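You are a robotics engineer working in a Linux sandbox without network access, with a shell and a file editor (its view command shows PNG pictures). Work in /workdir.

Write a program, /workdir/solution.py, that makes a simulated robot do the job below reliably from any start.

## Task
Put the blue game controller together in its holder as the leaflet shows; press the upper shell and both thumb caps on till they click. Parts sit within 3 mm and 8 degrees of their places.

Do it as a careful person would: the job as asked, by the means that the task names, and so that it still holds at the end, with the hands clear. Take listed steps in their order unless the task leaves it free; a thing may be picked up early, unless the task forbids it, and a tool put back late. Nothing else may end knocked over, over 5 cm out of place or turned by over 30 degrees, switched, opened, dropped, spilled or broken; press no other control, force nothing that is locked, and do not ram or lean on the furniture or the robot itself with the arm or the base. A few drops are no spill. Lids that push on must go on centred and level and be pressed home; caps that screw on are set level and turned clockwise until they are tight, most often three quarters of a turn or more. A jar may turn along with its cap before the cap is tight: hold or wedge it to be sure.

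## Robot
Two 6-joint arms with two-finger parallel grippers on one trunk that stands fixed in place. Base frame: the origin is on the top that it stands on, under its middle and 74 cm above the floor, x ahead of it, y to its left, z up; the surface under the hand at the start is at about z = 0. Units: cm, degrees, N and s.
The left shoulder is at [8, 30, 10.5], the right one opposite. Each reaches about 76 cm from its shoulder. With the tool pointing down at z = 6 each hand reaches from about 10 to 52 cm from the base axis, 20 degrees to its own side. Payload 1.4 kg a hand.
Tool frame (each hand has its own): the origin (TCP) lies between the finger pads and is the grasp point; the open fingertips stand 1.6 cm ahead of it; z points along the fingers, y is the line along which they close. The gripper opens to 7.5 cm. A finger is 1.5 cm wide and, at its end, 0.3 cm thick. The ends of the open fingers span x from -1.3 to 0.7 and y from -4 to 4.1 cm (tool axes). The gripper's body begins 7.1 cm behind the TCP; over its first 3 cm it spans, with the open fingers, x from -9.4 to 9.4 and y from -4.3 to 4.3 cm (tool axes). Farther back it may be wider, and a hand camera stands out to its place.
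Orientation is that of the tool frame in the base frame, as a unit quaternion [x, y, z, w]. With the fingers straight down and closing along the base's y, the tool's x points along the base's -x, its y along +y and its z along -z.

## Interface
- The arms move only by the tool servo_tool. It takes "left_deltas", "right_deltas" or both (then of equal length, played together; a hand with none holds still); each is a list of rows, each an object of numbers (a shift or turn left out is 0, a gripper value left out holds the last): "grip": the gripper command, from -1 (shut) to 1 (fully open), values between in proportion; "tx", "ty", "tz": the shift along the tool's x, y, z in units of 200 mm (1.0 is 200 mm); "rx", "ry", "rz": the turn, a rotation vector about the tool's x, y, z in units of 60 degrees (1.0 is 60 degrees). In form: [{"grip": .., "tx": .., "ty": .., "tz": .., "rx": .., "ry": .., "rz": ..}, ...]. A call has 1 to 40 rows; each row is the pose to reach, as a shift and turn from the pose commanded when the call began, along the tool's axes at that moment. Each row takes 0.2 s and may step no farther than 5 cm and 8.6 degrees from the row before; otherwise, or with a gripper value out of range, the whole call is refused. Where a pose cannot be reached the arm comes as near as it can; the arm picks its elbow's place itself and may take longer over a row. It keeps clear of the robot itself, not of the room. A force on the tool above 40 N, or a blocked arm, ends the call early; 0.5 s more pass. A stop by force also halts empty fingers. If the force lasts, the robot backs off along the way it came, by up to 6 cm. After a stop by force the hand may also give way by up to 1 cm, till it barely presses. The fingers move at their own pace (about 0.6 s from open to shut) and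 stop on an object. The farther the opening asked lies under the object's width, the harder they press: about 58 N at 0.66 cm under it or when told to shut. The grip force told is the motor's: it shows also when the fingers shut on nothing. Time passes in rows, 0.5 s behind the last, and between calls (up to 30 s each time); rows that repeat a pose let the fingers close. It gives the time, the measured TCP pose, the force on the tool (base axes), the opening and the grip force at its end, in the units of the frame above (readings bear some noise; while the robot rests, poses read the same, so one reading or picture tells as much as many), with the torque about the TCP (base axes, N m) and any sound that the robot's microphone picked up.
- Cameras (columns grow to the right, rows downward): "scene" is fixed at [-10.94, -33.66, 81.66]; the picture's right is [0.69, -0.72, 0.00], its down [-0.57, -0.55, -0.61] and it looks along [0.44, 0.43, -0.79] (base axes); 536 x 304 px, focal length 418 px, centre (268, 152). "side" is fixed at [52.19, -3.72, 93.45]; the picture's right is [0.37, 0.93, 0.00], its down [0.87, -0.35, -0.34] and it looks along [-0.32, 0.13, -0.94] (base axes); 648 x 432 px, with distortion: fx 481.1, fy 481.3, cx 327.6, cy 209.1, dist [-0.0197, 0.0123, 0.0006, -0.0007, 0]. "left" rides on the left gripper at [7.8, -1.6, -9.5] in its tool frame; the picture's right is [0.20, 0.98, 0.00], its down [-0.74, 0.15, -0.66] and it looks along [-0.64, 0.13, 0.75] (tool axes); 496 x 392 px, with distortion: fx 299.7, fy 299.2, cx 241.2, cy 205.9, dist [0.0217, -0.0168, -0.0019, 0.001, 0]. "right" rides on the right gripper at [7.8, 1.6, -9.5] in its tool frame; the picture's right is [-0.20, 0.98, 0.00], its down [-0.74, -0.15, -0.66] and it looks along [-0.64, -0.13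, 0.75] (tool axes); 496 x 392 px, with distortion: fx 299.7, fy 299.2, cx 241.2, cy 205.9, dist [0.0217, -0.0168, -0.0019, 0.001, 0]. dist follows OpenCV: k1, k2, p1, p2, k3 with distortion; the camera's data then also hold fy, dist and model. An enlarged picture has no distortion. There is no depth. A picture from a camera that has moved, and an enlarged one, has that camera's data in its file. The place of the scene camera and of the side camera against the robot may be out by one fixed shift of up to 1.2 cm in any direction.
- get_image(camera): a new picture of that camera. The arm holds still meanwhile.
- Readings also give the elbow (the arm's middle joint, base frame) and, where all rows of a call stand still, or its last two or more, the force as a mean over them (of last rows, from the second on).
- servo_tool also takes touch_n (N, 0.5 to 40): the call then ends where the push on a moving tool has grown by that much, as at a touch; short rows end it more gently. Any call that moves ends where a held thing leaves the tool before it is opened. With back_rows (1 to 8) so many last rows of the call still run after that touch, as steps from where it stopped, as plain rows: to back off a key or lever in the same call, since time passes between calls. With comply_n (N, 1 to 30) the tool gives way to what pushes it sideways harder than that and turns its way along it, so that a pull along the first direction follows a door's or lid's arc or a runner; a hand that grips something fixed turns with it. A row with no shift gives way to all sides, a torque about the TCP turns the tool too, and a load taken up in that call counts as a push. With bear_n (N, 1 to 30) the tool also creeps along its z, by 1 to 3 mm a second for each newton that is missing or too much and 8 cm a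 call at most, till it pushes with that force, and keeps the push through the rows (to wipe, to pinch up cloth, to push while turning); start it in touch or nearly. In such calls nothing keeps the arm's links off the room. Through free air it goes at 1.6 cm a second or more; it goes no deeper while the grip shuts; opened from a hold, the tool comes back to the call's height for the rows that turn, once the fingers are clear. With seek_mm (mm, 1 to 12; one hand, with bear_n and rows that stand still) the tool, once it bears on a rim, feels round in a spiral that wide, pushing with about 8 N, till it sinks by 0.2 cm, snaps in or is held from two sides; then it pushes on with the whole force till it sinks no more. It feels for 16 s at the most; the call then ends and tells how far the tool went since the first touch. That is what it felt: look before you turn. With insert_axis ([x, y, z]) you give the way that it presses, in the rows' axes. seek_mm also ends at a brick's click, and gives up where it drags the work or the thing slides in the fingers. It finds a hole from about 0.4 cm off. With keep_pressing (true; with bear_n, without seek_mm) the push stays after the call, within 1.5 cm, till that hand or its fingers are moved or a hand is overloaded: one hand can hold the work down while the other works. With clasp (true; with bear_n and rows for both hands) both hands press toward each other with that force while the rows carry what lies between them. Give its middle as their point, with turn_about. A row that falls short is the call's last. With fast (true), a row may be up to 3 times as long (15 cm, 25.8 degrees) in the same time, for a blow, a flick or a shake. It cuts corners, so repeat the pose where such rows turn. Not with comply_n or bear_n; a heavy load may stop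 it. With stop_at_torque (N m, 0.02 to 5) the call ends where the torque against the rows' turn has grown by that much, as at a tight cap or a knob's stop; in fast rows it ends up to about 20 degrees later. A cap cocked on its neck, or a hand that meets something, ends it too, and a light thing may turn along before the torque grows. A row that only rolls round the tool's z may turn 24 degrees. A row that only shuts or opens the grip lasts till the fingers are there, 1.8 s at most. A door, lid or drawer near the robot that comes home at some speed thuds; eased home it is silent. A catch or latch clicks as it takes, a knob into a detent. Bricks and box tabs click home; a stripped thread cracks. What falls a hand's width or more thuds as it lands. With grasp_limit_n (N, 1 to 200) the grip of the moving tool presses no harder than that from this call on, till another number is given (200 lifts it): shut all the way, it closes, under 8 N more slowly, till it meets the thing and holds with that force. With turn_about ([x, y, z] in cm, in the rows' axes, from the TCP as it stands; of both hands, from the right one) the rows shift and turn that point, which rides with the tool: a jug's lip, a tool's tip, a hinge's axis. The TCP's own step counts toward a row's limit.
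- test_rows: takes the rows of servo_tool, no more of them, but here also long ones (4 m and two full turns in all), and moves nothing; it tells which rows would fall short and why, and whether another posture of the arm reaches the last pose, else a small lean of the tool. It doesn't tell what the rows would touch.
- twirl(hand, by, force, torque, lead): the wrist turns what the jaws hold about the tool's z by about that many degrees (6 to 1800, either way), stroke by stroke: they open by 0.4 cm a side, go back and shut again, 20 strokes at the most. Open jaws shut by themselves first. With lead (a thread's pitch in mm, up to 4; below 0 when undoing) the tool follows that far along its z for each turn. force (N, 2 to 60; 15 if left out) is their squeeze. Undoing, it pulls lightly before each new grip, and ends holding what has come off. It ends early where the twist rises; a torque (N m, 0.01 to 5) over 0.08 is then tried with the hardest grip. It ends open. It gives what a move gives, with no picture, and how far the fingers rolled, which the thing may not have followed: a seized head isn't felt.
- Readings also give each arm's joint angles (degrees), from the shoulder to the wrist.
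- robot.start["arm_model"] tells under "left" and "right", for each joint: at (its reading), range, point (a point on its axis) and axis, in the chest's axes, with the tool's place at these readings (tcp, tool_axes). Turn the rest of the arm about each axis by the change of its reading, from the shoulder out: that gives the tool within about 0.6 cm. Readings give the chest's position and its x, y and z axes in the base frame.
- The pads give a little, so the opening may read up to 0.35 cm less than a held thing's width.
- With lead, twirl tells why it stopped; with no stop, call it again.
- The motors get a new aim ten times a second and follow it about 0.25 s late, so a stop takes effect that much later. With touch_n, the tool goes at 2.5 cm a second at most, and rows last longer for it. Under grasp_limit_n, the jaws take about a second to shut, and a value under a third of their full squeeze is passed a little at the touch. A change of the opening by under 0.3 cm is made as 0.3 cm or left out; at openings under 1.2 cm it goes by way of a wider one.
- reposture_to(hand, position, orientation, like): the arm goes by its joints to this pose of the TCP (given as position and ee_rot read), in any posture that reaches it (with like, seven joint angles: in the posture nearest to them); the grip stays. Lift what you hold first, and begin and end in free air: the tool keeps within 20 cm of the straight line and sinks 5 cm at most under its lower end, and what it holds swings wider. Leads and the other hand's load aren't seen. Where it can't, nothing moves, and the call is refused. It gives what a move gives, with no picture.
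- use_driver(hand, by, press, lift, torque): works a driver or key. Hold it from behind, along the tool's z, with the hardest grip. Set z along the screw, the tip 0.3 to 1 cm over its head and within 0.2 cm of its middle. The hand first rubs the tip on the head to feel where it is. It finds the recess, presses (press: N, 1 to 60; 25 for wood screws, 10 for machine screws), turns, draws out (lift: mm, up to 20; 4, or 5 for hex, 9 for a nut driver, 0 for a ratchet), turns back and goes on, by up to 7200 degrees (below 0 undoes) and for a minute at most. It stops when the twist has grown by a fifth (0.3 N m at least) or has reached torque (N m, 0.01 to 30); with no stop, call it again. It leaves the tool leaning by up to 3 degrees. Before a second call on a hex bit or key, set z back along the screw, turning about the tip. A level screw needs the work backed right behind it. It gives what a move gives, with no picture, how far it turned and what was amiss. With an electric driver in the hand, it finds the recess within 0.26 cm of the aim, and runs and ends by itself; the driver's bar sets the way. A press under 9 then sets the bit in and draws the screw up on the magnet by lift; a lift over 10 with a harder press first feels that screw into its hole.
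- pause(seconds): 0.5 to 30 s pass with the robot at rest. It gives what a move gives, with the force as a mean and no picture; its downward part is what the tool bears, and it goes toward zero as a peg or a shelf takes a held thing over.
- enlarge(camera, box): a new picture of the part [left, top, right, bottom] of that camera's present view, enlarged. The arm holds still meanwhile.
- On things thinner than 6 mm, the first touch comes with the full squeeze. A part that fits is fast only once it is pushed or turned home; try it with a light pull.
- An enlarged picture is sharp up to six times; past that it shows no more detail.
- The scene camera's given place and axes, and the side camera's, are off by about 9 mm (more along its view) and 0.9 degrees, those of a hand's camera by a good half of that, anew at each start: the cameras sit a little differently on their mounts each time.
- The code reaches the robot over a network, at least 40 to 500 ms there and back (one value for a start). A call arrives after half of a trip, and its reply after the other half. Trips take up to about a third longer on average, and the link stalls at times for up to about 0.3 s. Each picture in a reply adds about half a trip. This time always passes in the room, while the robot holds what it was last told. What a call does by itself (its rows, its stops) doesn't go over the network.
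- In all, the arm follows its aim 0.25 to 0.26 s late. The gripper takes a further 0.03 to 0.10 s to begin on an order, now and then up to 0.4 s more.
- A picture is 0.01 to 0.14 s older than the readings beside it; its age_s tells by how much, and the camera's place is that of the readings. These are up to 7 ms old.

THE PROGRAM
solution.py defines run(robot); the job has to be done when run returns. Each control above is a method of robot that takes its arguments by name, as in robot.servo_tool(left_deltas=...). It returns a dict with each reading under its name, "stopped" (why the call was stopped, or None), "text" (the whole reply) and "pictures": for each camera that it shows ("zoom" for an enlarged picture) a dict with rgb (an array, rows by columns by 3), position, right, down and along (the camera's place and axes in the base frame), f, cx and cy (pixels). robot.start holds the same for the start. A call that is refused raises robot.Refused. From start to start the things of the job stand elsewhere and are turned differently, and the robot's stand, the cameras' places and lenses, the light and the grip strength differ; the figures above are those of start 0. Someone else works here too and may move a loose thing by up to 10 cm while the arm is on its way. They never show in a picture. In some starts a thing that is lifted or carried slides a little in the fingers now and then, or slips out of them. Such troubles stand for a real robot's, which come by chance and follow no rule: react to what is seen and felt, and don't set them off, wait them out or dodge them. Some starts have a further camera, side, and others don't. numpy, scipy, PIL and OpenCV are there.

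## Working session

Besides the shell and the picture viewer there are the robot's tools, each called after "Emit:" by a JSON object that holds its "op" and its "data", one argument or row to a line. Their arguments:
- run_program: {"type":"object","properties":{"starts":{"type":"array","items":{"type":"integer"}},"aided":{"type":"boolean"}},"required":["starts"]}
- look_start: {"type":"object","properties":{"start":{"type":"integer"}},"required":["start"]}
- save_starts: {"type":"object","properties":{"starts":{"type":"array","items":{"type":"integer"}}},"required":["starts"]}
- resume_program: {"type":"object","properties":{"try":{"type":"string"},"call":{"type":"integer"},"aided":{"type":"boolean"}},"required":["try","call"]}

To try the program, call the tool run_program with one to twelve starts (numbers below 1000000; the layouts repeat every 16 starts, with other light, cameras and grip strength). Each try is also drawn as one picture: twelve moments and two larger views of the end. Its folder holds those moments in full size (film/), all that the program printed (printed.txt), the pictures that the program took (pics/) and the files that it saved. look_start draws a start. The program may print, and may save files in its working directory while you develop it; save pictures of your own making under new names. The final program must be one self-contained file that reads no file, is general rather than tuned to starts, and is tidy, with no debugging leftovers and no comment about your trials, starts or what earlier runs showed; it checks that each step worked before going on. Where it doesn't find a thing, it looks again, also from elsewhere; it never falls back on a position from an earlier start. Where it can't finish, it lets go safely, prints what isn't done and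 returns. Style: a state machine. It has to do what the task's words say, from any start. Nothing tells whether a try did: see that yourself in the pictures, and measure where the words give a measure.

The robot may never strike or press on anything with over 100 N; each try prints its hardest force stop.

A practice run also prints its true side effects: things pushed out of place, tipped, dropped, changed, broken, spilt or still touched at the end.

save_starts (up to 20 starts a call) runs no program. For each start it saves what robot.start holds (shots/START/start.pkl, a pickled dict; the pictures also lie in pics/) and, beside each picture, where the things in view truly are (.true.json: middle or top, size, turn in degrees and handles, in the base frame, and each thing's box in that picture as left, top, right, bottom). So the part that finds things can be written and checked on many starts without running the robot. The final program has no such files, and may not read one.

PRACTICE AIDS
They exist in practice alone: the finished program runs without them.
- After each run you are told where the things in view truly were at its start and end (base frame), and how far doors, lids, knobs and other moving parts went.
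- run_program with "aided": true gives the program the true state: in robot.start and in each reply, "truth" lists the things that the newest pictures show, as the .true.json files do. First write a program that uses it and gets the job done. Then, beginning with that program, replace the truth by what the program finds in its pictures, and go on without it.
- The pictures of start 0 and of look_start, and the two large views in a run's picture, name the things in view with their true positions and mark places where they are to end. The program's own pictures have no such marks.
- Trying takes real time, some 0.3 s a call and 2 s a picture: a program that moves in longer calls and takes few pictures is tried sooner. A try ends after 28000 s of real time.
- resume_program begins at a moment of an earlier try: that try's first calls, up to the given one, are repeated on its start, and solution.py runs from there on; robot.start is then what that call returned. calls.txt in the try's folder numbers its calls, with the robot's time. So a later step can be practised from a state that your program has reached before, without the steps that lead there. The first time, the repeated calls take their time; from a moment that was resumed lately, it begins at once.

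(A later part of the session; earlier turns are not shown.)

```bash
    def approach(self):
        """Hover over the part, and see that it still lies there and can be taken as planned."""
        bench, part, hand = self.bench, self.move.part, self.move.hand
        self.travel(hand, self.hovering(self.move.source @ self.move.grasp), self.move.opening)
        if not hand.calibrated:
            hand.calibrate()
        middle = apply(part.pose, part.middle)
        if bench.over_holder(middle):
            self.anchor_at_holder(1.5)
        fit = bench.locate(hand, hand.look(middle, norm(part.size) + 6), part, middle, 3.0)
        if fit.score < part.least_score(fit.pose) or bench.is_built(part, fit.pose):
            part.pose = None
            part.false_places.append(middle)
            raise Setback(f"the {part.name} isn't where it was seen")
        self.take_note(fit)
        bench.chart(hand, hand.look())
        if bench.lying_on(part) is not None:
            self.cover = bench.lying_on(part)
            return self.plan
        self.choose_move(part)
        if not self.move.at_hand():
            return self.approach
        if not hand.reaches(self.move.source @ self.move.grasp):
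            part.failed_grasps.append(self.move.source @ self.move.grasp)
            return self.plan
        return self.come_down

    def come_down(self):
        """Lower the fingers round the part in stages, with a look after each."""
        bench, hand, move, part = self.bench, self.hand, self.move, self.move.part
        part.pose = move.source
        tips = lowest_tip(part.pose @ move.grasp, move.opening)
        top = apply(part.pose, part.outline)[:, 2].max()
        for rise in (max(top + 1.5, HOVER - 1) - tips, top + 0.6 - tips, 0.1):
            self.check(hand.go(backed(part.pose @ move.grasp, rise), move.opening, pace=3.0 if rise > 1.5 else 1.0))
            middle = apply(part.pose, part.middle)
            view = hand.look(middle, norm(part.size) + 1)
            slack = bench.slack(hand, part, None if bench.lies_flat(part, part.pose) else 3)
            fit = close_fit([view], part.mesh, part.pose, slack, bench.surroundings(hand, view, middle), 0.6)
            if fit.score < 0.25:
                part.pose = None
                raise Setback(f"the {part.name} has gone from under the hand")
            self.take_note(fit)
        self.check(hand.settle(part.pose @ move.grasp))
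        return self.grasp if move.pull is None else self.rake

    def rake(self):
        """Draw the part over the table."""
        hand, move, start = self.hand, self.move, self.hand.put_right(self.hand.aim)
        hand.go(pose(move.pull) @ start, pace=0.6, gain=0.0)
        move.part.pose = pose(0.85 * (hand.pose - start)[:3, 3] * (1, 1, 0)) @ move.part.pose
        hand.go(pose(0.92 * move.pull) @ start, gain=0.0)
        self.withdraw()
        return self.plan

    def grasp(self):
        """Shut the fingers and lift the part."""
        hand, move, part = self.hand, self.move, self.move.part
        hand.set_fingers(0, grasp_limit_n=9 if part.soft else 30)
        self.grip = inv(hand.pose) @ part.pose
        self.grip[1, 3] -= apply(self.grip, move.hold.pinch)[1]
        part.pose = None
        if not (self.holding() and self.fit_held([self.view_of_held()], shift=(0.2, 0.2, 0.06))):
            part.failed_grasps.append(move.source @ move.grasp)
            self.let_go(move.opening)
            self.bench.lose(part)
            raise Setback(f"the fingers didn't get hold of the {part.name}")
        self.check(hand.go(self.hovering(hand.pose), pace=1.5, gain=0.0))
        self.check_hold()
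        return self.carry if move.spot is None else self.set_aside

    def set_aside(self):
        """Set the part down on a free spot."""
        bench, hand, move, part = self.bench, self.hand, self.move, self.move.part
        for _ in range(3):
            self.travel(hand, self.hovering(move.spot @ inv(self.grip)))
            self.check_hold()
            bench.chart(hand, hand.look(), [block(hand.pose @ self.grip, part.mesh.points.min(0), part.mesh.points.max(0))])
            if at_cells(bench.taken, apply(move.spot, part.outline)).mean() < 0.1 or not Planner(bench, part).relay([move]):
                break
        self.fit_held([self.view_of_held()])
        goal = move.spot @ inv(self.grip)
        goal = raised(goal, max(0.2 - lowest_tip(goal, 0), 0))
        self.check(hand.settle(raised(goal, 1.0), within=0.15))
        hand.go(raised(goal, -0.45), pace=0.3, gain=0.0)
        self.check_hold()
        rotation = move.spot[:3, :3] if tilt_of(move.spot) > 40 else turn((0, 0, yaw_of(move.spot)))
        part.pose = flat(*self.held_middle()[:2]) @ part.resting(rotation)
        part.shifted, self.cover = True, None
        self.let_go(move.opening)
        return self.plan

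    # ------------------------------------------------ states: seating a part

    def carry(self):
        self.travel(self.hand, self.hovering(self.over_seat(0)))
        self.measure(wide=True)
        return self.insert

    def insert(self):
        """Line the part up just over its seat and lower it; where it catches, try again."""
        hand, part = self.hand, self.part
        hover = part.entry + 0.3
        self.check(hand.go(self.over_seat(hover + 0.3), pace=1.0))
        for gain in (0.9, 0.7, 0.5, 0.5):
            self.check(hand.go(self.over_seat(hover), gain=gain))
            miss = self.measure()
            if gain < 0.9 and norm(miss[:2]) < 0.08 and norm(miss[3:]) < 1.0:
                break
        gain = 0.4
        for attempt in range(12):
            aside = flat(yaw=137 * attempt) @ flat(0.02 * max(attempt - 3, 0))
            hand.go(pose(aside[:3, 3]) @ self.over_seat(hover), gain=gain)
            hand.go(pose(aside[:3, 3]) @ self.over_seat(-0.45), pace=0.4, gain=0.0)
            if self.link.clicks or self.measure()[2] < part.home:
                return self.release
            gain = np.array([0.5, 0.5, 0, 0, 0, 0.5])
        raise Setback("it doesn't go into its seat")

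    def release(self):
        self.hand.go(self.over_seat(0.1), gain=0.0)
        self.let_go(self.move.hold.width + 0.6)
        self.placed, self.part.pressings = True, 0
        return self.inspect

    def inspect(self):
        """See that the part sits in its place, and that it has clicked if it should."""
        part = self.part
        clicked = bool(part.presses and self.link.clicks)
        if not self.sits(part) and not clicked:
            self.placed = False
            self.bench.lose(part)
            raise Setback("it isn't in its place")
        if clicked or not part.presses:
            self.bench.set_built(part, True)
            return self.next_part
        if part.pressings <= len(part.presses):
            return self.press
        self.placed, part.pose = False, self.seat(part)
        raise Setback("it doesn't click")

    def press(self):
        """Press the part from above with the fingertips, harder and harder until it clicks."""
        hand, part = self.hand, self.part
        hold, touch = self.easiest(part, part.presses[part.pressings % len(part.presses)])
        part.pressings += 1
        if angle_between(hand.pose, touch) > 20:
            self.travel(hand, raised(touch, 3.0))
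            self.sight_seat(part)
        hand.set_fingers(hold.width, grasp_limit_n=20)
        self.check(hand.settle(raised(touch, 0.7), pace=1.0))
        hand.go(touch, pace=0.3, gain=0.0)
        start, depth = hand.put_right(hand.aim), 0.0
        while not self.link.clicks and depth < 10:
            depth += 0.6 if hand.force[2] < 30 else 0.2
            if hand.go(raised(start, -depth), pace=0.2, gain=0.0):
                break
        hand.go(start, pace=0.5, gain=0.0)
        hand.go(self.hovering(raised(touch, 2.0)), pace=1.0, gain=0.0)
        return self.inspect

    # ------------------------------------------------ states: setbacks and the end

    def recover(self):
        """After a setback: get the hand clear, and go on from what there is."""
        bench, hand, move = self.bench, self.hand, self.move
        if bench.relief is None or move is None:
            return self.find_holder
        self.unsettled |= bench.over_holder(hand.pose[:3, 3], 4.0)
        if self.grip is not None and self.link.clicks and move.part.presses:
            return self.release
        if self.grip is not None:
            hand.set_fingers(0)
            if self.holding():
                hand.go(self.hovering(hand.pose), pace=1.0, gain=0.0)
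                if not Planner(bench, move.part).relay([move]):
                    move.spot = move.source
                return self.set_aside
            print(f"{move.part.name}: slipped out of the fingers")
            self.grip = None
            bench.lose(move.part)
        elif move.part.pose is not None and move.at_hand():
            move.part.failed_grasps.append(move.source @ move.grasp)
        self.withdraw()
        return self.inspect if self.placed else self.plan

    def give_up(self):
        """Put down what is held, and tell what isn't done."""
        hand = self.hand
        with contextlib.suppress(Setback):
            if self.grip is not None:
                if self.holding():
                    self.travel(hand, self.hovering(self.move.source @ self.move.grasp))
                    hand.go(self.move.source @ self.move.grasp, pace=0.5, touch_n=8)
                self.let_go(self.move.opening)
            if self.move is not None:
                self.withdraw()
        print("not done:", ", ".join(part.name for part in self.bench.parts if part.name not in self.bench.built))
        return None

    def finish(self):
        with contextlib.suppress(Setback):
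            self.travel(self.hand, self.hand.home, FULL_OPENING)
        print("the controller is assembled")
        return None

    # ------------------------------------------------ moving

    @staticmethod
    def check(stopped):
        if stopped:
            raise Setback(stopped)

    def holding(self):
        width = self.move.hold.width
        return max(width - (0.9 if self.move.part.soft else 0.55), 0.15) < self.hand.opening < width + 0.65

    def check_hold(self):
        if not self.holding():
            raise Setback(f"the fingers stand {self.hand.opening:.1f} cm apart, not {self.move.hold.width:.1f}")

    def choose_move(self, part):
        part.moves += 1
        move = Planner(self.bench, part).choose(to_seat=part is self.part and not self.unsettled)
        if move is None or part.moves > 60:
            part.pose = self.cover = None
            raise Setback(f"no way to fetch the {part.name}")
        self.move = move

    def easiest(self, part, holds):
        """The hold that suits the arm best at a part's seat, and the tool's pose there."""
        room = self.bench.room(self.bench.left)
        options = [(hold, self.seat(part) @ hold.tool()) for hold in holds]
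        return min(options, key=lambda option: room.cost(option[1], option[0].width + 1, 2.0))

    def hovering(self, tool):
        """The pose over a tool pose at which the fingers and what they hold clear all things on the table."""
        low = apply(tool, (0, 0, FINGER_TIP))[2]
        if self.grip is not None:
            low = min(low, apply(tool @ self.grip, self.move.part.outline)[:, 2].min())
        tops = [apply(part.pose, part.outline)[:, 2].max() + 1.5 for part in self.bench.lying()]
        return backed(tool, max(max(self.bench.assembly_height() + 2.0, HOVER, *tops) - low, 0.0))

    def travel(self, hand, goal, opening=None):
        """Take a hand to a pose over the table; the other one goes home first."""
        if hand is not self.hand:
            self.travel(self.hand, self.hand.home, FULL_OPENING)
            self.hand = hand
        way = self.bench.room(hand).route(goal, opening or hand.opening)
        if way is None:
            if self.grip is None and self.move is not None:
                self.move.part.failed_grasps.append(self.move.source @ self.move.grasp)
            raise Setback("no free way")
        self.check(hand.play(way, opening) or hand.go(goal))

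    def let_go(self, opening):
        self.grip = None
        self.hand.set_fingers(opening)
        self.withdraw()

    def withdraw(self):
        """Draw the fingers out along their length."""
        hand = self.hand
        if hand.pose[2, 3] < 9:
            hand.go(backed(hand.pose, 1.5), pace=0.75, gain=0.0)
            hand.go(self.hovering(backed(hand.pose, 1.5)))

    # ------------------------------------------------ looking

    def tour(self):
        """Take the hands round until their cameras have had the whole work area in view."""
        unseen = self.bench.work_area()
        for _ in range(8):
            viewpoint = self.bench.viewpoint(unseen)
            if viewpoint is None:
                return
            hand, goal, shown = viewpoint
            self.travel(hand, goal, FULL_OPENING)
            unseen &= ~shown
            yield hand

    def looks_around(self):
        """Look for the part in one way after the other: where the hand is, with the fixed cameras,
        on the holder, and on a tour."""
        bench, part, here = self.bench, self.part, self.hand.pose[:3, 3]
        if self.hand.pose[2, 3] < 11:
            self.hand.go(backed(self.hand.pose, 12 - here[2]), FULL_OPENING)
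        for camera in (self.hand, *bench.cameras):
            yield bench.search(camera)
        for yaw in (0, -50) if part.fallen and self.unsettled else ():
            self.overlook_holder(yaw)
            yield bench.search_holder(bench.left, part, here)
        for camera in itertools.chain(self.tour(), bench.cameras):
            yield bench.search(camera)
        self.unsettled |= part.fallen

    def overlook_holder(self, yaw):
        """Take the left hand high over the holder, and tell whether it shows there."""
        hand = self.bench.left
        self.travel(hand, self.bench.holder @ flat(0, 0, 13, yaw - FACING_YAW) @ DOWN, FULL_OPENING)
        if not hand.calibrated:
            hand.calibrate()
        return self.anchor_at_holder(6.0)

    def anchor_at_holder(self, radius):
        fit = self.bench.sight_holder(self.hand, self.hand.look(), radius)
        if fit is not None:
            self.hand.anchor(fit, self.bench.holder)
        return fit is not None

    def take_note(self, fit):
        """Take over a close fit of the part on the table; if it lies flat, it also tells the hand's error."""
        part, before = self.move.part, self.hand.pose
        if self.bench.lies_flat(part, fit.pose):
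            self.hand.anchor(fit, flat(*fit.pose[:2, 3], 0, yaw_of(fit.pose)))
            self.hand.error[:2] += self.hand.swing(before)[:2, :2].T @ (before - self.hand.pose)[:2, 3]
        part.pose = self.hand.pose @ inv(before) @ fit.pose

    def seat(self, part):
        return self.bench.holder @ part.seat

    def sight_seat(self, part):
        """Put the hand's pose right by the things round a part's seat, and give a close view of it."""
        bench, hand = self.bench, self.hand
        hand.set_fingers(FULL_OPENING)
        views = [hand.look(), hand.look(apply(self.seat(part), part.middle), norm(part.size) + 3)]
        guides, others = bench.assembly(part.guides)
        others += hand.in_front() + [(part.mesh, self.seat(part))]
        fit = close_fit(views, guides, bench.holder, (1, 1, *hand.doubt, 3), others, 0.8)
        if fit.score > 0.3:
            hand.anchor(fit, bench.holder)
            views[1].pose = hand.pose @ hand.mount
        return views[1]

    def sits(self, part):
        """Whether the part shows in its seat; one that has yet to click may stand a little proud."""
        view, seat = self.sight_seat(part), self.seat(part)
        others = self.hand.in_front() + self.bench.assembly([])[1]
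        fit = close_fit([view], part.mesh, seat, (0.2, 0.2, 0.2, 3, 3, 0.01 if part.round else 3), others)
        seen, expected = (apply(T, part.middle) for T in (fit.pose, seat))
        miss = step_between(seat, reckoned(seen, view.pose[:3, 3], expected, (0.06, 0.06, 0.3), part.depth_doubt) @ fit.pose)
        return fit.score > 0.3 and norm(miss[:2]) < 0.22 and abs(miss[2]) < (0.5 if part.presses else 0.2) and norm(miss[3:]) < 6

    # ------------------------------------------------ the held part

    def over_seat(self, height):
        """The tool's pose at which the held part is so high over its seat."""
        return raised(self.seat(self.part), height) @ inv(self.grip)

    def held_middle(self):
        return apply(self.hand.pose @ self.grip, self.move.part.middle)

    def view_of_held(self):
        return self.hand.look(self.held_middle(), norm(self.move.part.size) + 1)

    def held_mesh(self):
        """The held part's shape: a soft one is squashed between the pads."""
        part, across = self.move.part, self.grip[1, :3]
        if not part.soft:
            return part.mesh
        squash = 1 - (self.hand.opening + 0.08) / self.move.hold.width
        return joined([(part.mesh, pose(rotation=np.eye(3) - squash * np.outer(across, across)))])

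    def fit_held(self, views, others=(), shift=(0.05, 0.05, 0.2)):
        """See how the part sits in the fingers, if it shows.  `shift` is how far it may have slid since the last look."""
        hand, part, pinch = self.hand, self.move.part, self.move.hold.pinch
        expected = hand.pose @ self.grip
        slack = (0.3, 0.3, 0.3, *((0.7, 0.7, 0.01) if part.round else (1, 1, 3)))
        fit = close_fit(views, self.held_mesh(), expected, slack, hand.in_front() + list(others))
        if fit.score < 0.2:
            return None
        eye = views[0].pose[:3, 3]
        self.grip = inv(hand.pose) @ reckoned(apply(fit.pose, pinch), eye, apply(expected, pinch), shift, part.depth_doubt) @ fit.pose
        return fit

    def measure(self, wide=False):
        """Fit the held part and its guides in the same pictures.  Gives the step from its seat to the part."""
        bench, hand, part = self.bench, self.hand, self.part
        self.check_hold()
        views = [hand.look(), hand.look(apply(hand.pose @ self.grip, part.focus), part.field)]
        guides, others = bench.assembly(part.guides)
        held = self.fit_held(views[::-1] if part.broad else views[1:], others + [(guides, bench.holder)])
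        if held is None:
            raise Setback("it doesn't show between the fingers")
        others += hand.in_front() + [(self.held_mesh(), held.pose)]
        starts = sweep(views[0], guides, [bench.holder @ flat(yaw=yaw) for yaw in (-3, 0, 3)], 2.0, others) if wide else []
        fit = close_fit(views, guides, starts[0][1] if starts else bench.holder, (1, 1, *hand.doubt, 3), others)
        if fit.score < 0.3:
            raise Setback("the holder doesn't show as it should")
        hand.anchor(fit, bench.holder)
        return step_between(self.seat(part), hand.pose @ self.grip)


def run(robot):
    Job(robot).run()
EOF
python3 - <<'EOF'
def sub(f,a,b):
    s=open(f).read(); assert s.count(a)==1,(f,a,s.count(a)); open(f,'w').write(s.replace(a,b,1))
sub('src/a_head.py','import itertools\n','import contextlib\nimport itertools\n')
sub('src/h_bench.py','''        names = list(self.built) if names is None else names
        return (joined([self.built[name] for name in names]),''','''        names = list(self.built) if names is None else names
        return (joined([self.built[name] for name in names if name in self.built]),''')
T='dev/tail.py'
s=open(T).read()
s=s.replace("('<genexpr>','<listcomp>','locate')","('<genexpr>','<listcomp>','locate','best_fit')")
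s=s.replace("for k in ('failed',)} for p","for k in ('fallen','shifted','failed_grasps','false_places','setbacks','moves','pressings')} for p")
s=s.replace("if k not in ('bench','hand','part','move','find_holder','link')}","if k not in ('bench','hand','part','move','find_holder','link','cover')},cover=job.cover and job.cover.name")
s=s.replace("    job.hand=getattr(b,d['hand']);","    job.cover=P.get(d.get('cover'))\n    if b.holder is not None: b.put_holder(b.holder)\n    job.hand=getattr(b,d['hand']);")
s=s.replace("job.move.hold=Hold(*[m['hold'][k] for k in ('yaw','width','tip','middle')])","job.move.hold=Hold(*[m['hold'][k] for k in ('yaw','width','tip','middle','frame') if k in m['hold']])")
s=s.replace("'push','review','uncover')","'review','come_down','rake')")
a=s.index("        if name=='plan' and s.move:"); b=s.index("        if name=='survey':")
s=s[:a]+s[b:]
s=s.replace("_measure=Job.measure",'''_choose=Job.choose_move
def choose(s,part):
    _choose(s,part); m=s.move; t=m.source@m.grasp
    L('  move',m.hand.name,m.part.name,f'cost {m.cost:.1f}',(m.hold.yaw,round(m.hold.width,2),np.round(m.hold.middle,1).tolist()),'open %.1f'%m.opening,'tool yaw %.0f tilt %.0f'%(yaw_of(t@inv(DOWN)),180-tilt_of(t)),'from',m.source[:3,3],'tilt %.0f'%tilt_of(m.source),'spot',None if m.spot is None else (m.spot[:2,3],round(yaw_of(m.spot)),round(tilt_of(m.spot))),'' if m.pull is None else m.pull,'AT' if m.at_hand() else '')
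Job.choose_move=choose
_measure=Job.measure''')
s=s.replace("        if name=='inspect' and","        if name in ('inspect','approach') and")
open(T,'w').write(s)
EOF
./build.sh dev/tail.py dev/r.py; python3 -m pyflakes solution.py 2>&1 | head
```

```text
python3.13: No module named pyflakes
```

```bash
cd /workdir && ls src dev && wc -l src/* && cat build.sh
```

```text
dev:
base0.py
bench.py
ck.py
d_fit_old.py
errs.pkl
exp1.py
exp2.py
exp3.py
holder_poses.pkl
layouts.py
lib.py
load.py
models.py
obs.pkl
obs_battery.pkl
obs_board.pkl
obs_cap.pkl
obs_cross.pkl
obs_keys.pkl
obs_red.pkl
obs_upper.pkl
obs_yellow.pkl
ov.py
par.json
r.py
rect.py
rect2.py
snap.py
stats.py
t1.py
t2.py
t3.py
t4.py
t5.py
t6.py
t7.py
t8.py
tail.py
view.py

src:
a_head.py
b_mesh.py
c_models.py
d_fit.py
e_arm.py
f_room.py
g_parts.py
h_bench.py
i_plan.py
j_job.py
    80 src/a_head.py
   109 src/b_mesh.py
   114 src/c_models.py
   264 src/d_fit.py
   256 src/e_arm.py
   169 src/f_room.py
   123 src/g_parts.py
   288 src/h_bench.py
   158 src/i_plan.py
   505 src/j_job.py
  2066 total
#!/bin/bash
# usage: build.sh [extra dev files]
cd /workdir; cat src/[a-z]_*.py "$@" > solution.py; python3 -m py_compile solution.py
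```

```bash
cd /workdir && cat src/a_*.py src/b_*.py src/c_*.py
```

```text
"""Assemble the blue game controller in its holder.

Every part is known as a small coloured mesh.  The hand cameras fit these meshes to the
edges in their pictures, which tells where a part lies, how it sits in the fingers and
where its seat is.  A state machine fetches, seats and checks one part after the other.
Units: cm, degrees, N.  Poses are 4x4 matrices.
"""
import contextlib
import itertools

import cv2
import numpy as np
from scipy import ndimage
from scipy.linalg import block_diag
from scipy.spatial import ConvexHull
from scipy.spatial.distance import cdist
from scipy.spatial.transform import Rotation


# ---------------------------------------------------------------- poses

def pose(position=(0, 0, 0), rotation=None):
    T = np.eye(4)
    T[:3, 3] = position
    if rotation is not None:
        T[:3, :3] = rotation
    return T


def turn(vector):
    """Rotation matrix of a rotation vector given in degrees."""
    return cv2.Rodrigues(np.radians(np.asarray(vector, float)))[0]


def turn_vector(rotation):
    return Rotation.from_matrix(rotation[:3, :3]).as_rotvec(degrees=True)


def flat(x=0.0, y=0.0, z=0.0, yaw=0.0):
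    return pose((x, y, z), turn((0, 0, yaw)))


def inv(T):
    return pose(-T[:3, :3].T @ T[:3, 3], T[:3, :3].T)


def apply(T, points):
    return np.asarray(points, float) @ T[:3, :3].T + T[:3, 3]


def yaw_of(T):
    return np.degrees(np.arctan2(T[1, 0] - T[0, 1], T[0, 0] + T[1, 1]))


def tilt_of(T):
    return np.degrees(np.arccos(np.clip(T[2, 2], -1, 1)))


def wrap(angle, period=360.0):
    return (angle + period / 2) % period - period / 2


def norm(vector):
    return float(np.linalg.norm(vector))


def nudged(T, step):
    """T shifted by step[:3] and turned about its own origin by step[3:]."""
    return pose(T[:3, 3] + step[:3], turn(step[3:]) @ T[:3, :3])


def angle_between(A, B):
    return norm(turn_vector(inv(A) @ B))


def step_between(A, B):
    """The step that nudges A onto B."""
    return np.r_[B[:3, 3] - A[:3, 3], turn_vector(B[:3, :3] @ A[:3, :3].T)]


# ---------------------------------------------------------------- meshes

def circle(radius, x=0.0, y=0.0, corners=20):
    a = np.arange(corners) * 2 * np.pi / corners
    radius *= 1 + (np.pi / corners) ** 2 / 3
    return np.c_[x + radius * np.cos(a), y + radius * np.sin(a)]


def oblong(length, width, x=0.0, y=0.0, radius=0.0):
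    """Counter-clockwise outline of a rectangle, with rounded corners if a radius is given."""
    points = []
    for k, (sx, sy) in enumerate(((1, 1), (-1, 1), (-1, -1), (1, -1))):
        for a in np.radians(90 * k + np.linspace(0, 90, 4 if radius else 1)):
            points.append((x + sx * (length / 2 - radius) + radius * np.cos(a),
                           y + sy * (width / 2 - radius) + radius * np.sin(a)))
    return np.array(points)


def cross(length, width, x=0.0, y=0.0):
    a, b = length / 2, width / 2
    quarter = np.array([a - 1j * b, a + 1j * b, b + 1j * b])
    points = np.concatenate([quarter * 1j ** k for k in range(4)])
    return np.c_[x + points.real, y + points.imag]


def inset(outline, by):
    side = np.roll(outline, -1, 0) - outline
    ahead = np.c_[-side[:, 1], side[:, 0]] / np.linalg.norm(side, axis=1)[:, None]
    behind = np.roll(ahead, 1, 0)
    return outline + by * (ahead + behind) / (1 + (ahead * behind).sum(1))[:, None]


def triangulate(outline):
    """Ear clipping of a counter-clockwise polygon."""
    def area(a, b, c):
        return (b[0] - a[0]) * (c[..., 1] - a[1]) - (b[1] - a[1]) * (c[..., 0] - a[0])

    left, triangles = list(range(len(outline))), []
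    while len(left) > 2:
        for k in range(len(left)):
            ear = [left[k - 2], left[k - 1], left[k]]
            a, b, c = outline[ear]
            rest = outline[[i for i in left if i not in ear]]
            inside = (area(a, b, rest) > 0) & (area(b, c, rest) > 0) & (area(c, a, rest) > 0)
            if area(a, b, c) > 0 and not inside.any():
                break
        triangles.append(ear)
        left.remove(ear[1])
    return triangles


SOLID, PIERCED, MOUTH = range(3)


class Mesh:
    """Coloured triangles, and the lines between them that may show as edges.

    A line of sight that passes both mouths of a hole goes on through all pierced faces.
    """

    def __init__(self):
        self.points = np.zeros((0, 3))
        self.faces = np.zeros((0, 3), int)
        self.colours = np.zeros((0, 3))
        self.kinds = np.zeros(0, int)
        self.lines = np.zeros((0, 2), int)

    def loft(self, colour, *rings, kind=SOLID):
        """Skin rings of (outline, height[, colour from here on]) and close both ends."""
        n = len(rings[0][0])
        here = np.arange(n)
        after = (here + 1) % n
        for k, (outline, height, *paint) in enumerate(rings):
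            colour = paint[0] if paint else colour
            first = len(self.points)
            self.points = np.vstack([self.points, np.c_[outline, np.broadcast_to(height, n)]])
            lines = [np.c_[here, after]]
            if k < len(rings) - 1:
                faces = np.vstack([np.c_[here, after, after + n], np.c_[here, after + n, here + n]])
                lines.append(np.c_[here, here + n])
            else:
                faces = np.array(triangulate(outline))
            if k == 0 and len(rings) > 1:
                faces = np.vstack([faces, np.array(triangulate(outline))[:, ::-1]])
            self.faces = np.vstack([self.faces, faces + first])
            self.lines = np.vstack([self.lines, np.vstack(lines) + first])
            self.colours = np.vstack([self.colours, np.tile(colour, (len(faces), 1))])
            self.kinds = np.r_[self.kinds, np.full(len(faces), kind)]
        return self

    def prism(self, colour, outline, foot, top):
        return self.loft(colour, (outline, foot), (outline, top))

    def patch(self, colour, outline, height, kind=SOLID):
        return self.loft(colour, (outline, height + 0.002), kind=kind)


def joined(placed):
    """One mesh out of several (mesh, pose) pairs."""
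    whole = Mesh()
    for mesh, T in placed:
        whole.faces = np.vstack([whole.faces, mesh.faces + len(whole.points)])
        whole.lines = np.vstack([whole.lines, mesh.lines + len(whole.points)])
        whole.colours = np.vstack([whole.colours, mesh.colours])
        whole.kinds = np.r_[whole.kinds, mesh.kinds]
        whole.points = np.vstack([whole.points, apply(T, mesh.points)])
    return whole


# ---------------------------------------------------------------- the things of the job
# The holder's frame lies on the table under the lower shell: x runs along the controller
# to the robot's right, y away from the robot.  A part's frame lies in its underside.

TABLE, BLACK, GREY, WHITE = (85, 125, 100), (42, 42, 44), (165, 165, 165), (205, 205, 200)
BLUE, DEEP_BLUE, ORANGE = (55, 100, 170), (42, 78, 135), (225, 120, 40)

HALF_OUTLINE = np.array([(3.77, -0.97), (4.07, -2.81), (4.33, -3.53), (4.85, -4.10), (5.56, -4.42), (6.33, -4.44),
                         (7.05, -4.16), (7.59, -3.65), (7.91, -2.97), (7.94, -2.23), (7.46, 0.83), (7.50, 2.36),
                         (7.32, 3.27), (6.85, 3.97), (6.14, 4.45), (5.30, 4.62)])
OUTLINE = np.vstack([HALF_OUTLINE, HALF_OUTLINE[::-1] * (-1, 1)])
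FLOOR, RIM, POST_TOP = 0.9, 1.81, 2.1


def plate_mesh():
    mesh = Mesh().prism((200, 200, 195), oblong(18.92, 12.33, radius=0.77), 0, 0.6)
    pins = [(0, 5.07), (0, -1.42)]
    for side in (1, -1):
        pins += [(side * 4.49, 5.07), (side * 8.05, -0.06), (side * 6.24, -4.89)]
        for y in (5.4, -5.38):
            mesh.patch((150, 150, 150), circle(0.4, side * 8.7, y, 12), 0.6)
    for x, y in pins:
        mesh.loft((200, 200, 195), (circle(0.4, x, y, 10), 0.6), (circle(0.32, x, y, 10), 1.42))
    return mesh


def lower_shell_mesh():
    inner = inset(OUTLINE, 0.23)
    mesh = Mesh().loft(BLUE, (inset(OUTLINE, 0.045), 0.6), (OUTLINE, RIM), (inner, RIM), (inner, FLOOR, DEEP_BLUE))
    for side in (1, -1):
        ring, well = circle(1.24, side * 5.92, -2.36), circle(1.033, side * 5.92, -2.36)
        mesh.loft(BLUE, (ring, FLOOR), (ring, 1.515), (well, 1.515), (well, FLOOR + 0.01, DEEP_BLUE))
        mesh.prism(BLUE, oblong(4.37, 0.22, 0, 1.8 + side * 1.67), FLOOR, 1.25)
        mesh.prism(BLUE, oblong(0.22, 2.3, side * 2.6, 1.8), FLOOR, 1.25)
        for y in (0.33, 3.43):
            mesh.prism(BLUE, circle(0.35, side * 3.5, y, 12), FLOOR, POST_TOP)
        mesh.prism(BLUE, circle(0.187, side * 3.5, 3.43, 10), POST_TOP, 2.7)
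    return mesh


def motor_mesh(band, weight):
    body = circle(0.99, corners=28)
    mesh = Mesh().loft((60, 70, 70), (body, 0), (body, 0.23, band), (body, 1.47, (115, 150, 135)),
                       (body, 1.73, (170, 170, 175)))
    return mesh.prism((150, 110, 25), circle(weight, corners=28), 1.885, 2.3)


def battery_mesh():
    mesh = Mesh().prism(WHITE, oblong(4.8, 3.02, radius=0.185), 0, 1.0)
    for y in (1.0, -1.0):
        mesh.patch(ORANGE, oblong(4.2, 0.5, 0, y), 1.0)
    return mesh.patch(ORANGE, circle(0.33, corners=12), 1.0)


def board_mesh():
    mesh = Mesh().prism((30, 85, 45), oblong(12.4, 4.4, radius=0.57), 0, 0.16)
    for outer, inner in ((oblong(2.395, 2.395, 0, -0.8, 0.29), oblong(1.477, 1.477, 0, -0.8, 0.01)),
                         (oblong(5.49, 1.39, 0, 1.448, 0.2), oblong(5.075, 0.98, 0, 1.448, 0.01))):
        mesh.loft(GREY, (outer, 0.16), (outer, 0.58), (inner, 0.58), (inner, 0.255, (125, 125, 125)))
    for x in (5.0, -5.0):
        box, stick = oblong(1.58, 1.58, x), circle(0.21, x, 0, 10)
        mesh.loft((80, 100, 85), (box, 0.16), (box, 1.067, GREY))
        mesh.prism(BLACK, circle(0.44, x, 0, 12), 1.067, 1.29)
        mesh.loft(WHITE, (stick, 1.29), (stick, 1.95), (circle(0.12, x, 0, 10), 2.09))
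    return mesh


def key_row_mesh():
    strip = oblong(5.0, 0.9)
    mesh = Mesh().loft((75, 75, 78), (strip, 0), (strip, 0.52, (50, 50, 52)))
    for x in 1.157 * np.arange(-1.5, 2):
        key, crown = oblong(0.92, 0.835, x, 0, 0.145), oblong(0.6, 0.52, x, 0, 0.08)
        mesh.loft((255, 140, 40), (key, 0.52), (key, 1.48), (crown, 1.7, (220, 120, 38)))
    return mesh


def cross_key_mesh():
    side, disc, arms = (185, 182, 150), circle(1.25, corners=24), cross(2.21, 0.806)
    mesh = Mesh().prism(side, oblong(1.4, 1.4), 0, 0.3).loft(side, (disc, 0.3), (disc, 0.51, (160, 157, 130)))
    return mesh.loft(side, (arms, 0.51), (arms, 1.51, (175, 172, 142)), (inset(arms, 0.126), 1.7, (190, 187, 155)))


def upper_shell_mesh():
    top, dark = 1.83, (22, 34, 50)
    mesh = Mesh().loft((65, 110, 185), (OUTLINE, 0), (OUTLINE, top), kind=PIERCED)
    for hole in (circle(0.77, 5.0, 1.86), circle(0.77, -5.0, 1.86), cross(2.37, 0.97, 0, 1.07),
                 oblong(4.52, 0.93, 0, 3.295)):
        mesh.patch(dark, hole, top, MOUTH).patch(dark, hole, top - 0.25, MOUTH)
    return mesh


def cap_mesh():
    stem, head, crown = (circle(radius, corners=24) for radius in (0.58, 1.0, 0.88))
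    return Mesh().loft(BLACK, (stem, 0), (stem, 1.04), (head, 1.04), (head, 1.565, (50, 50, 52)),
                       (crown, 1.7, (56, 56, 58)))


def finger_mesh(opening):
    """Both fingers in the tool frame: wedges whose straight edge faces the hand camera."""
    mesh = Mesh()
    for side in (1, -1):
        rings = []
        for z, back, thickness in ((-7.5, -6.4, 2.38), (-4.78, -6.4, 2.38), (-2.67, -4.36, 1.47),
                                   (-0.86, -2.86, 0.71), (1.6, -0.44, 0.26)):
            front, inner = 0.7 - 0.014 * (1.6 - z), 0.054 * (1.6 - z) - 0.05
            middle = side * (opening + thickness + inner) / 2
            rings.append((oblong(front - back, thickness - inner, (front + back) / 2, middle), z))
        mesh.loft(BLACK, *rings)
    return mesh


PLATE, LOWER_SHELL = plate_mesh(), lower_shell_mesh()
```

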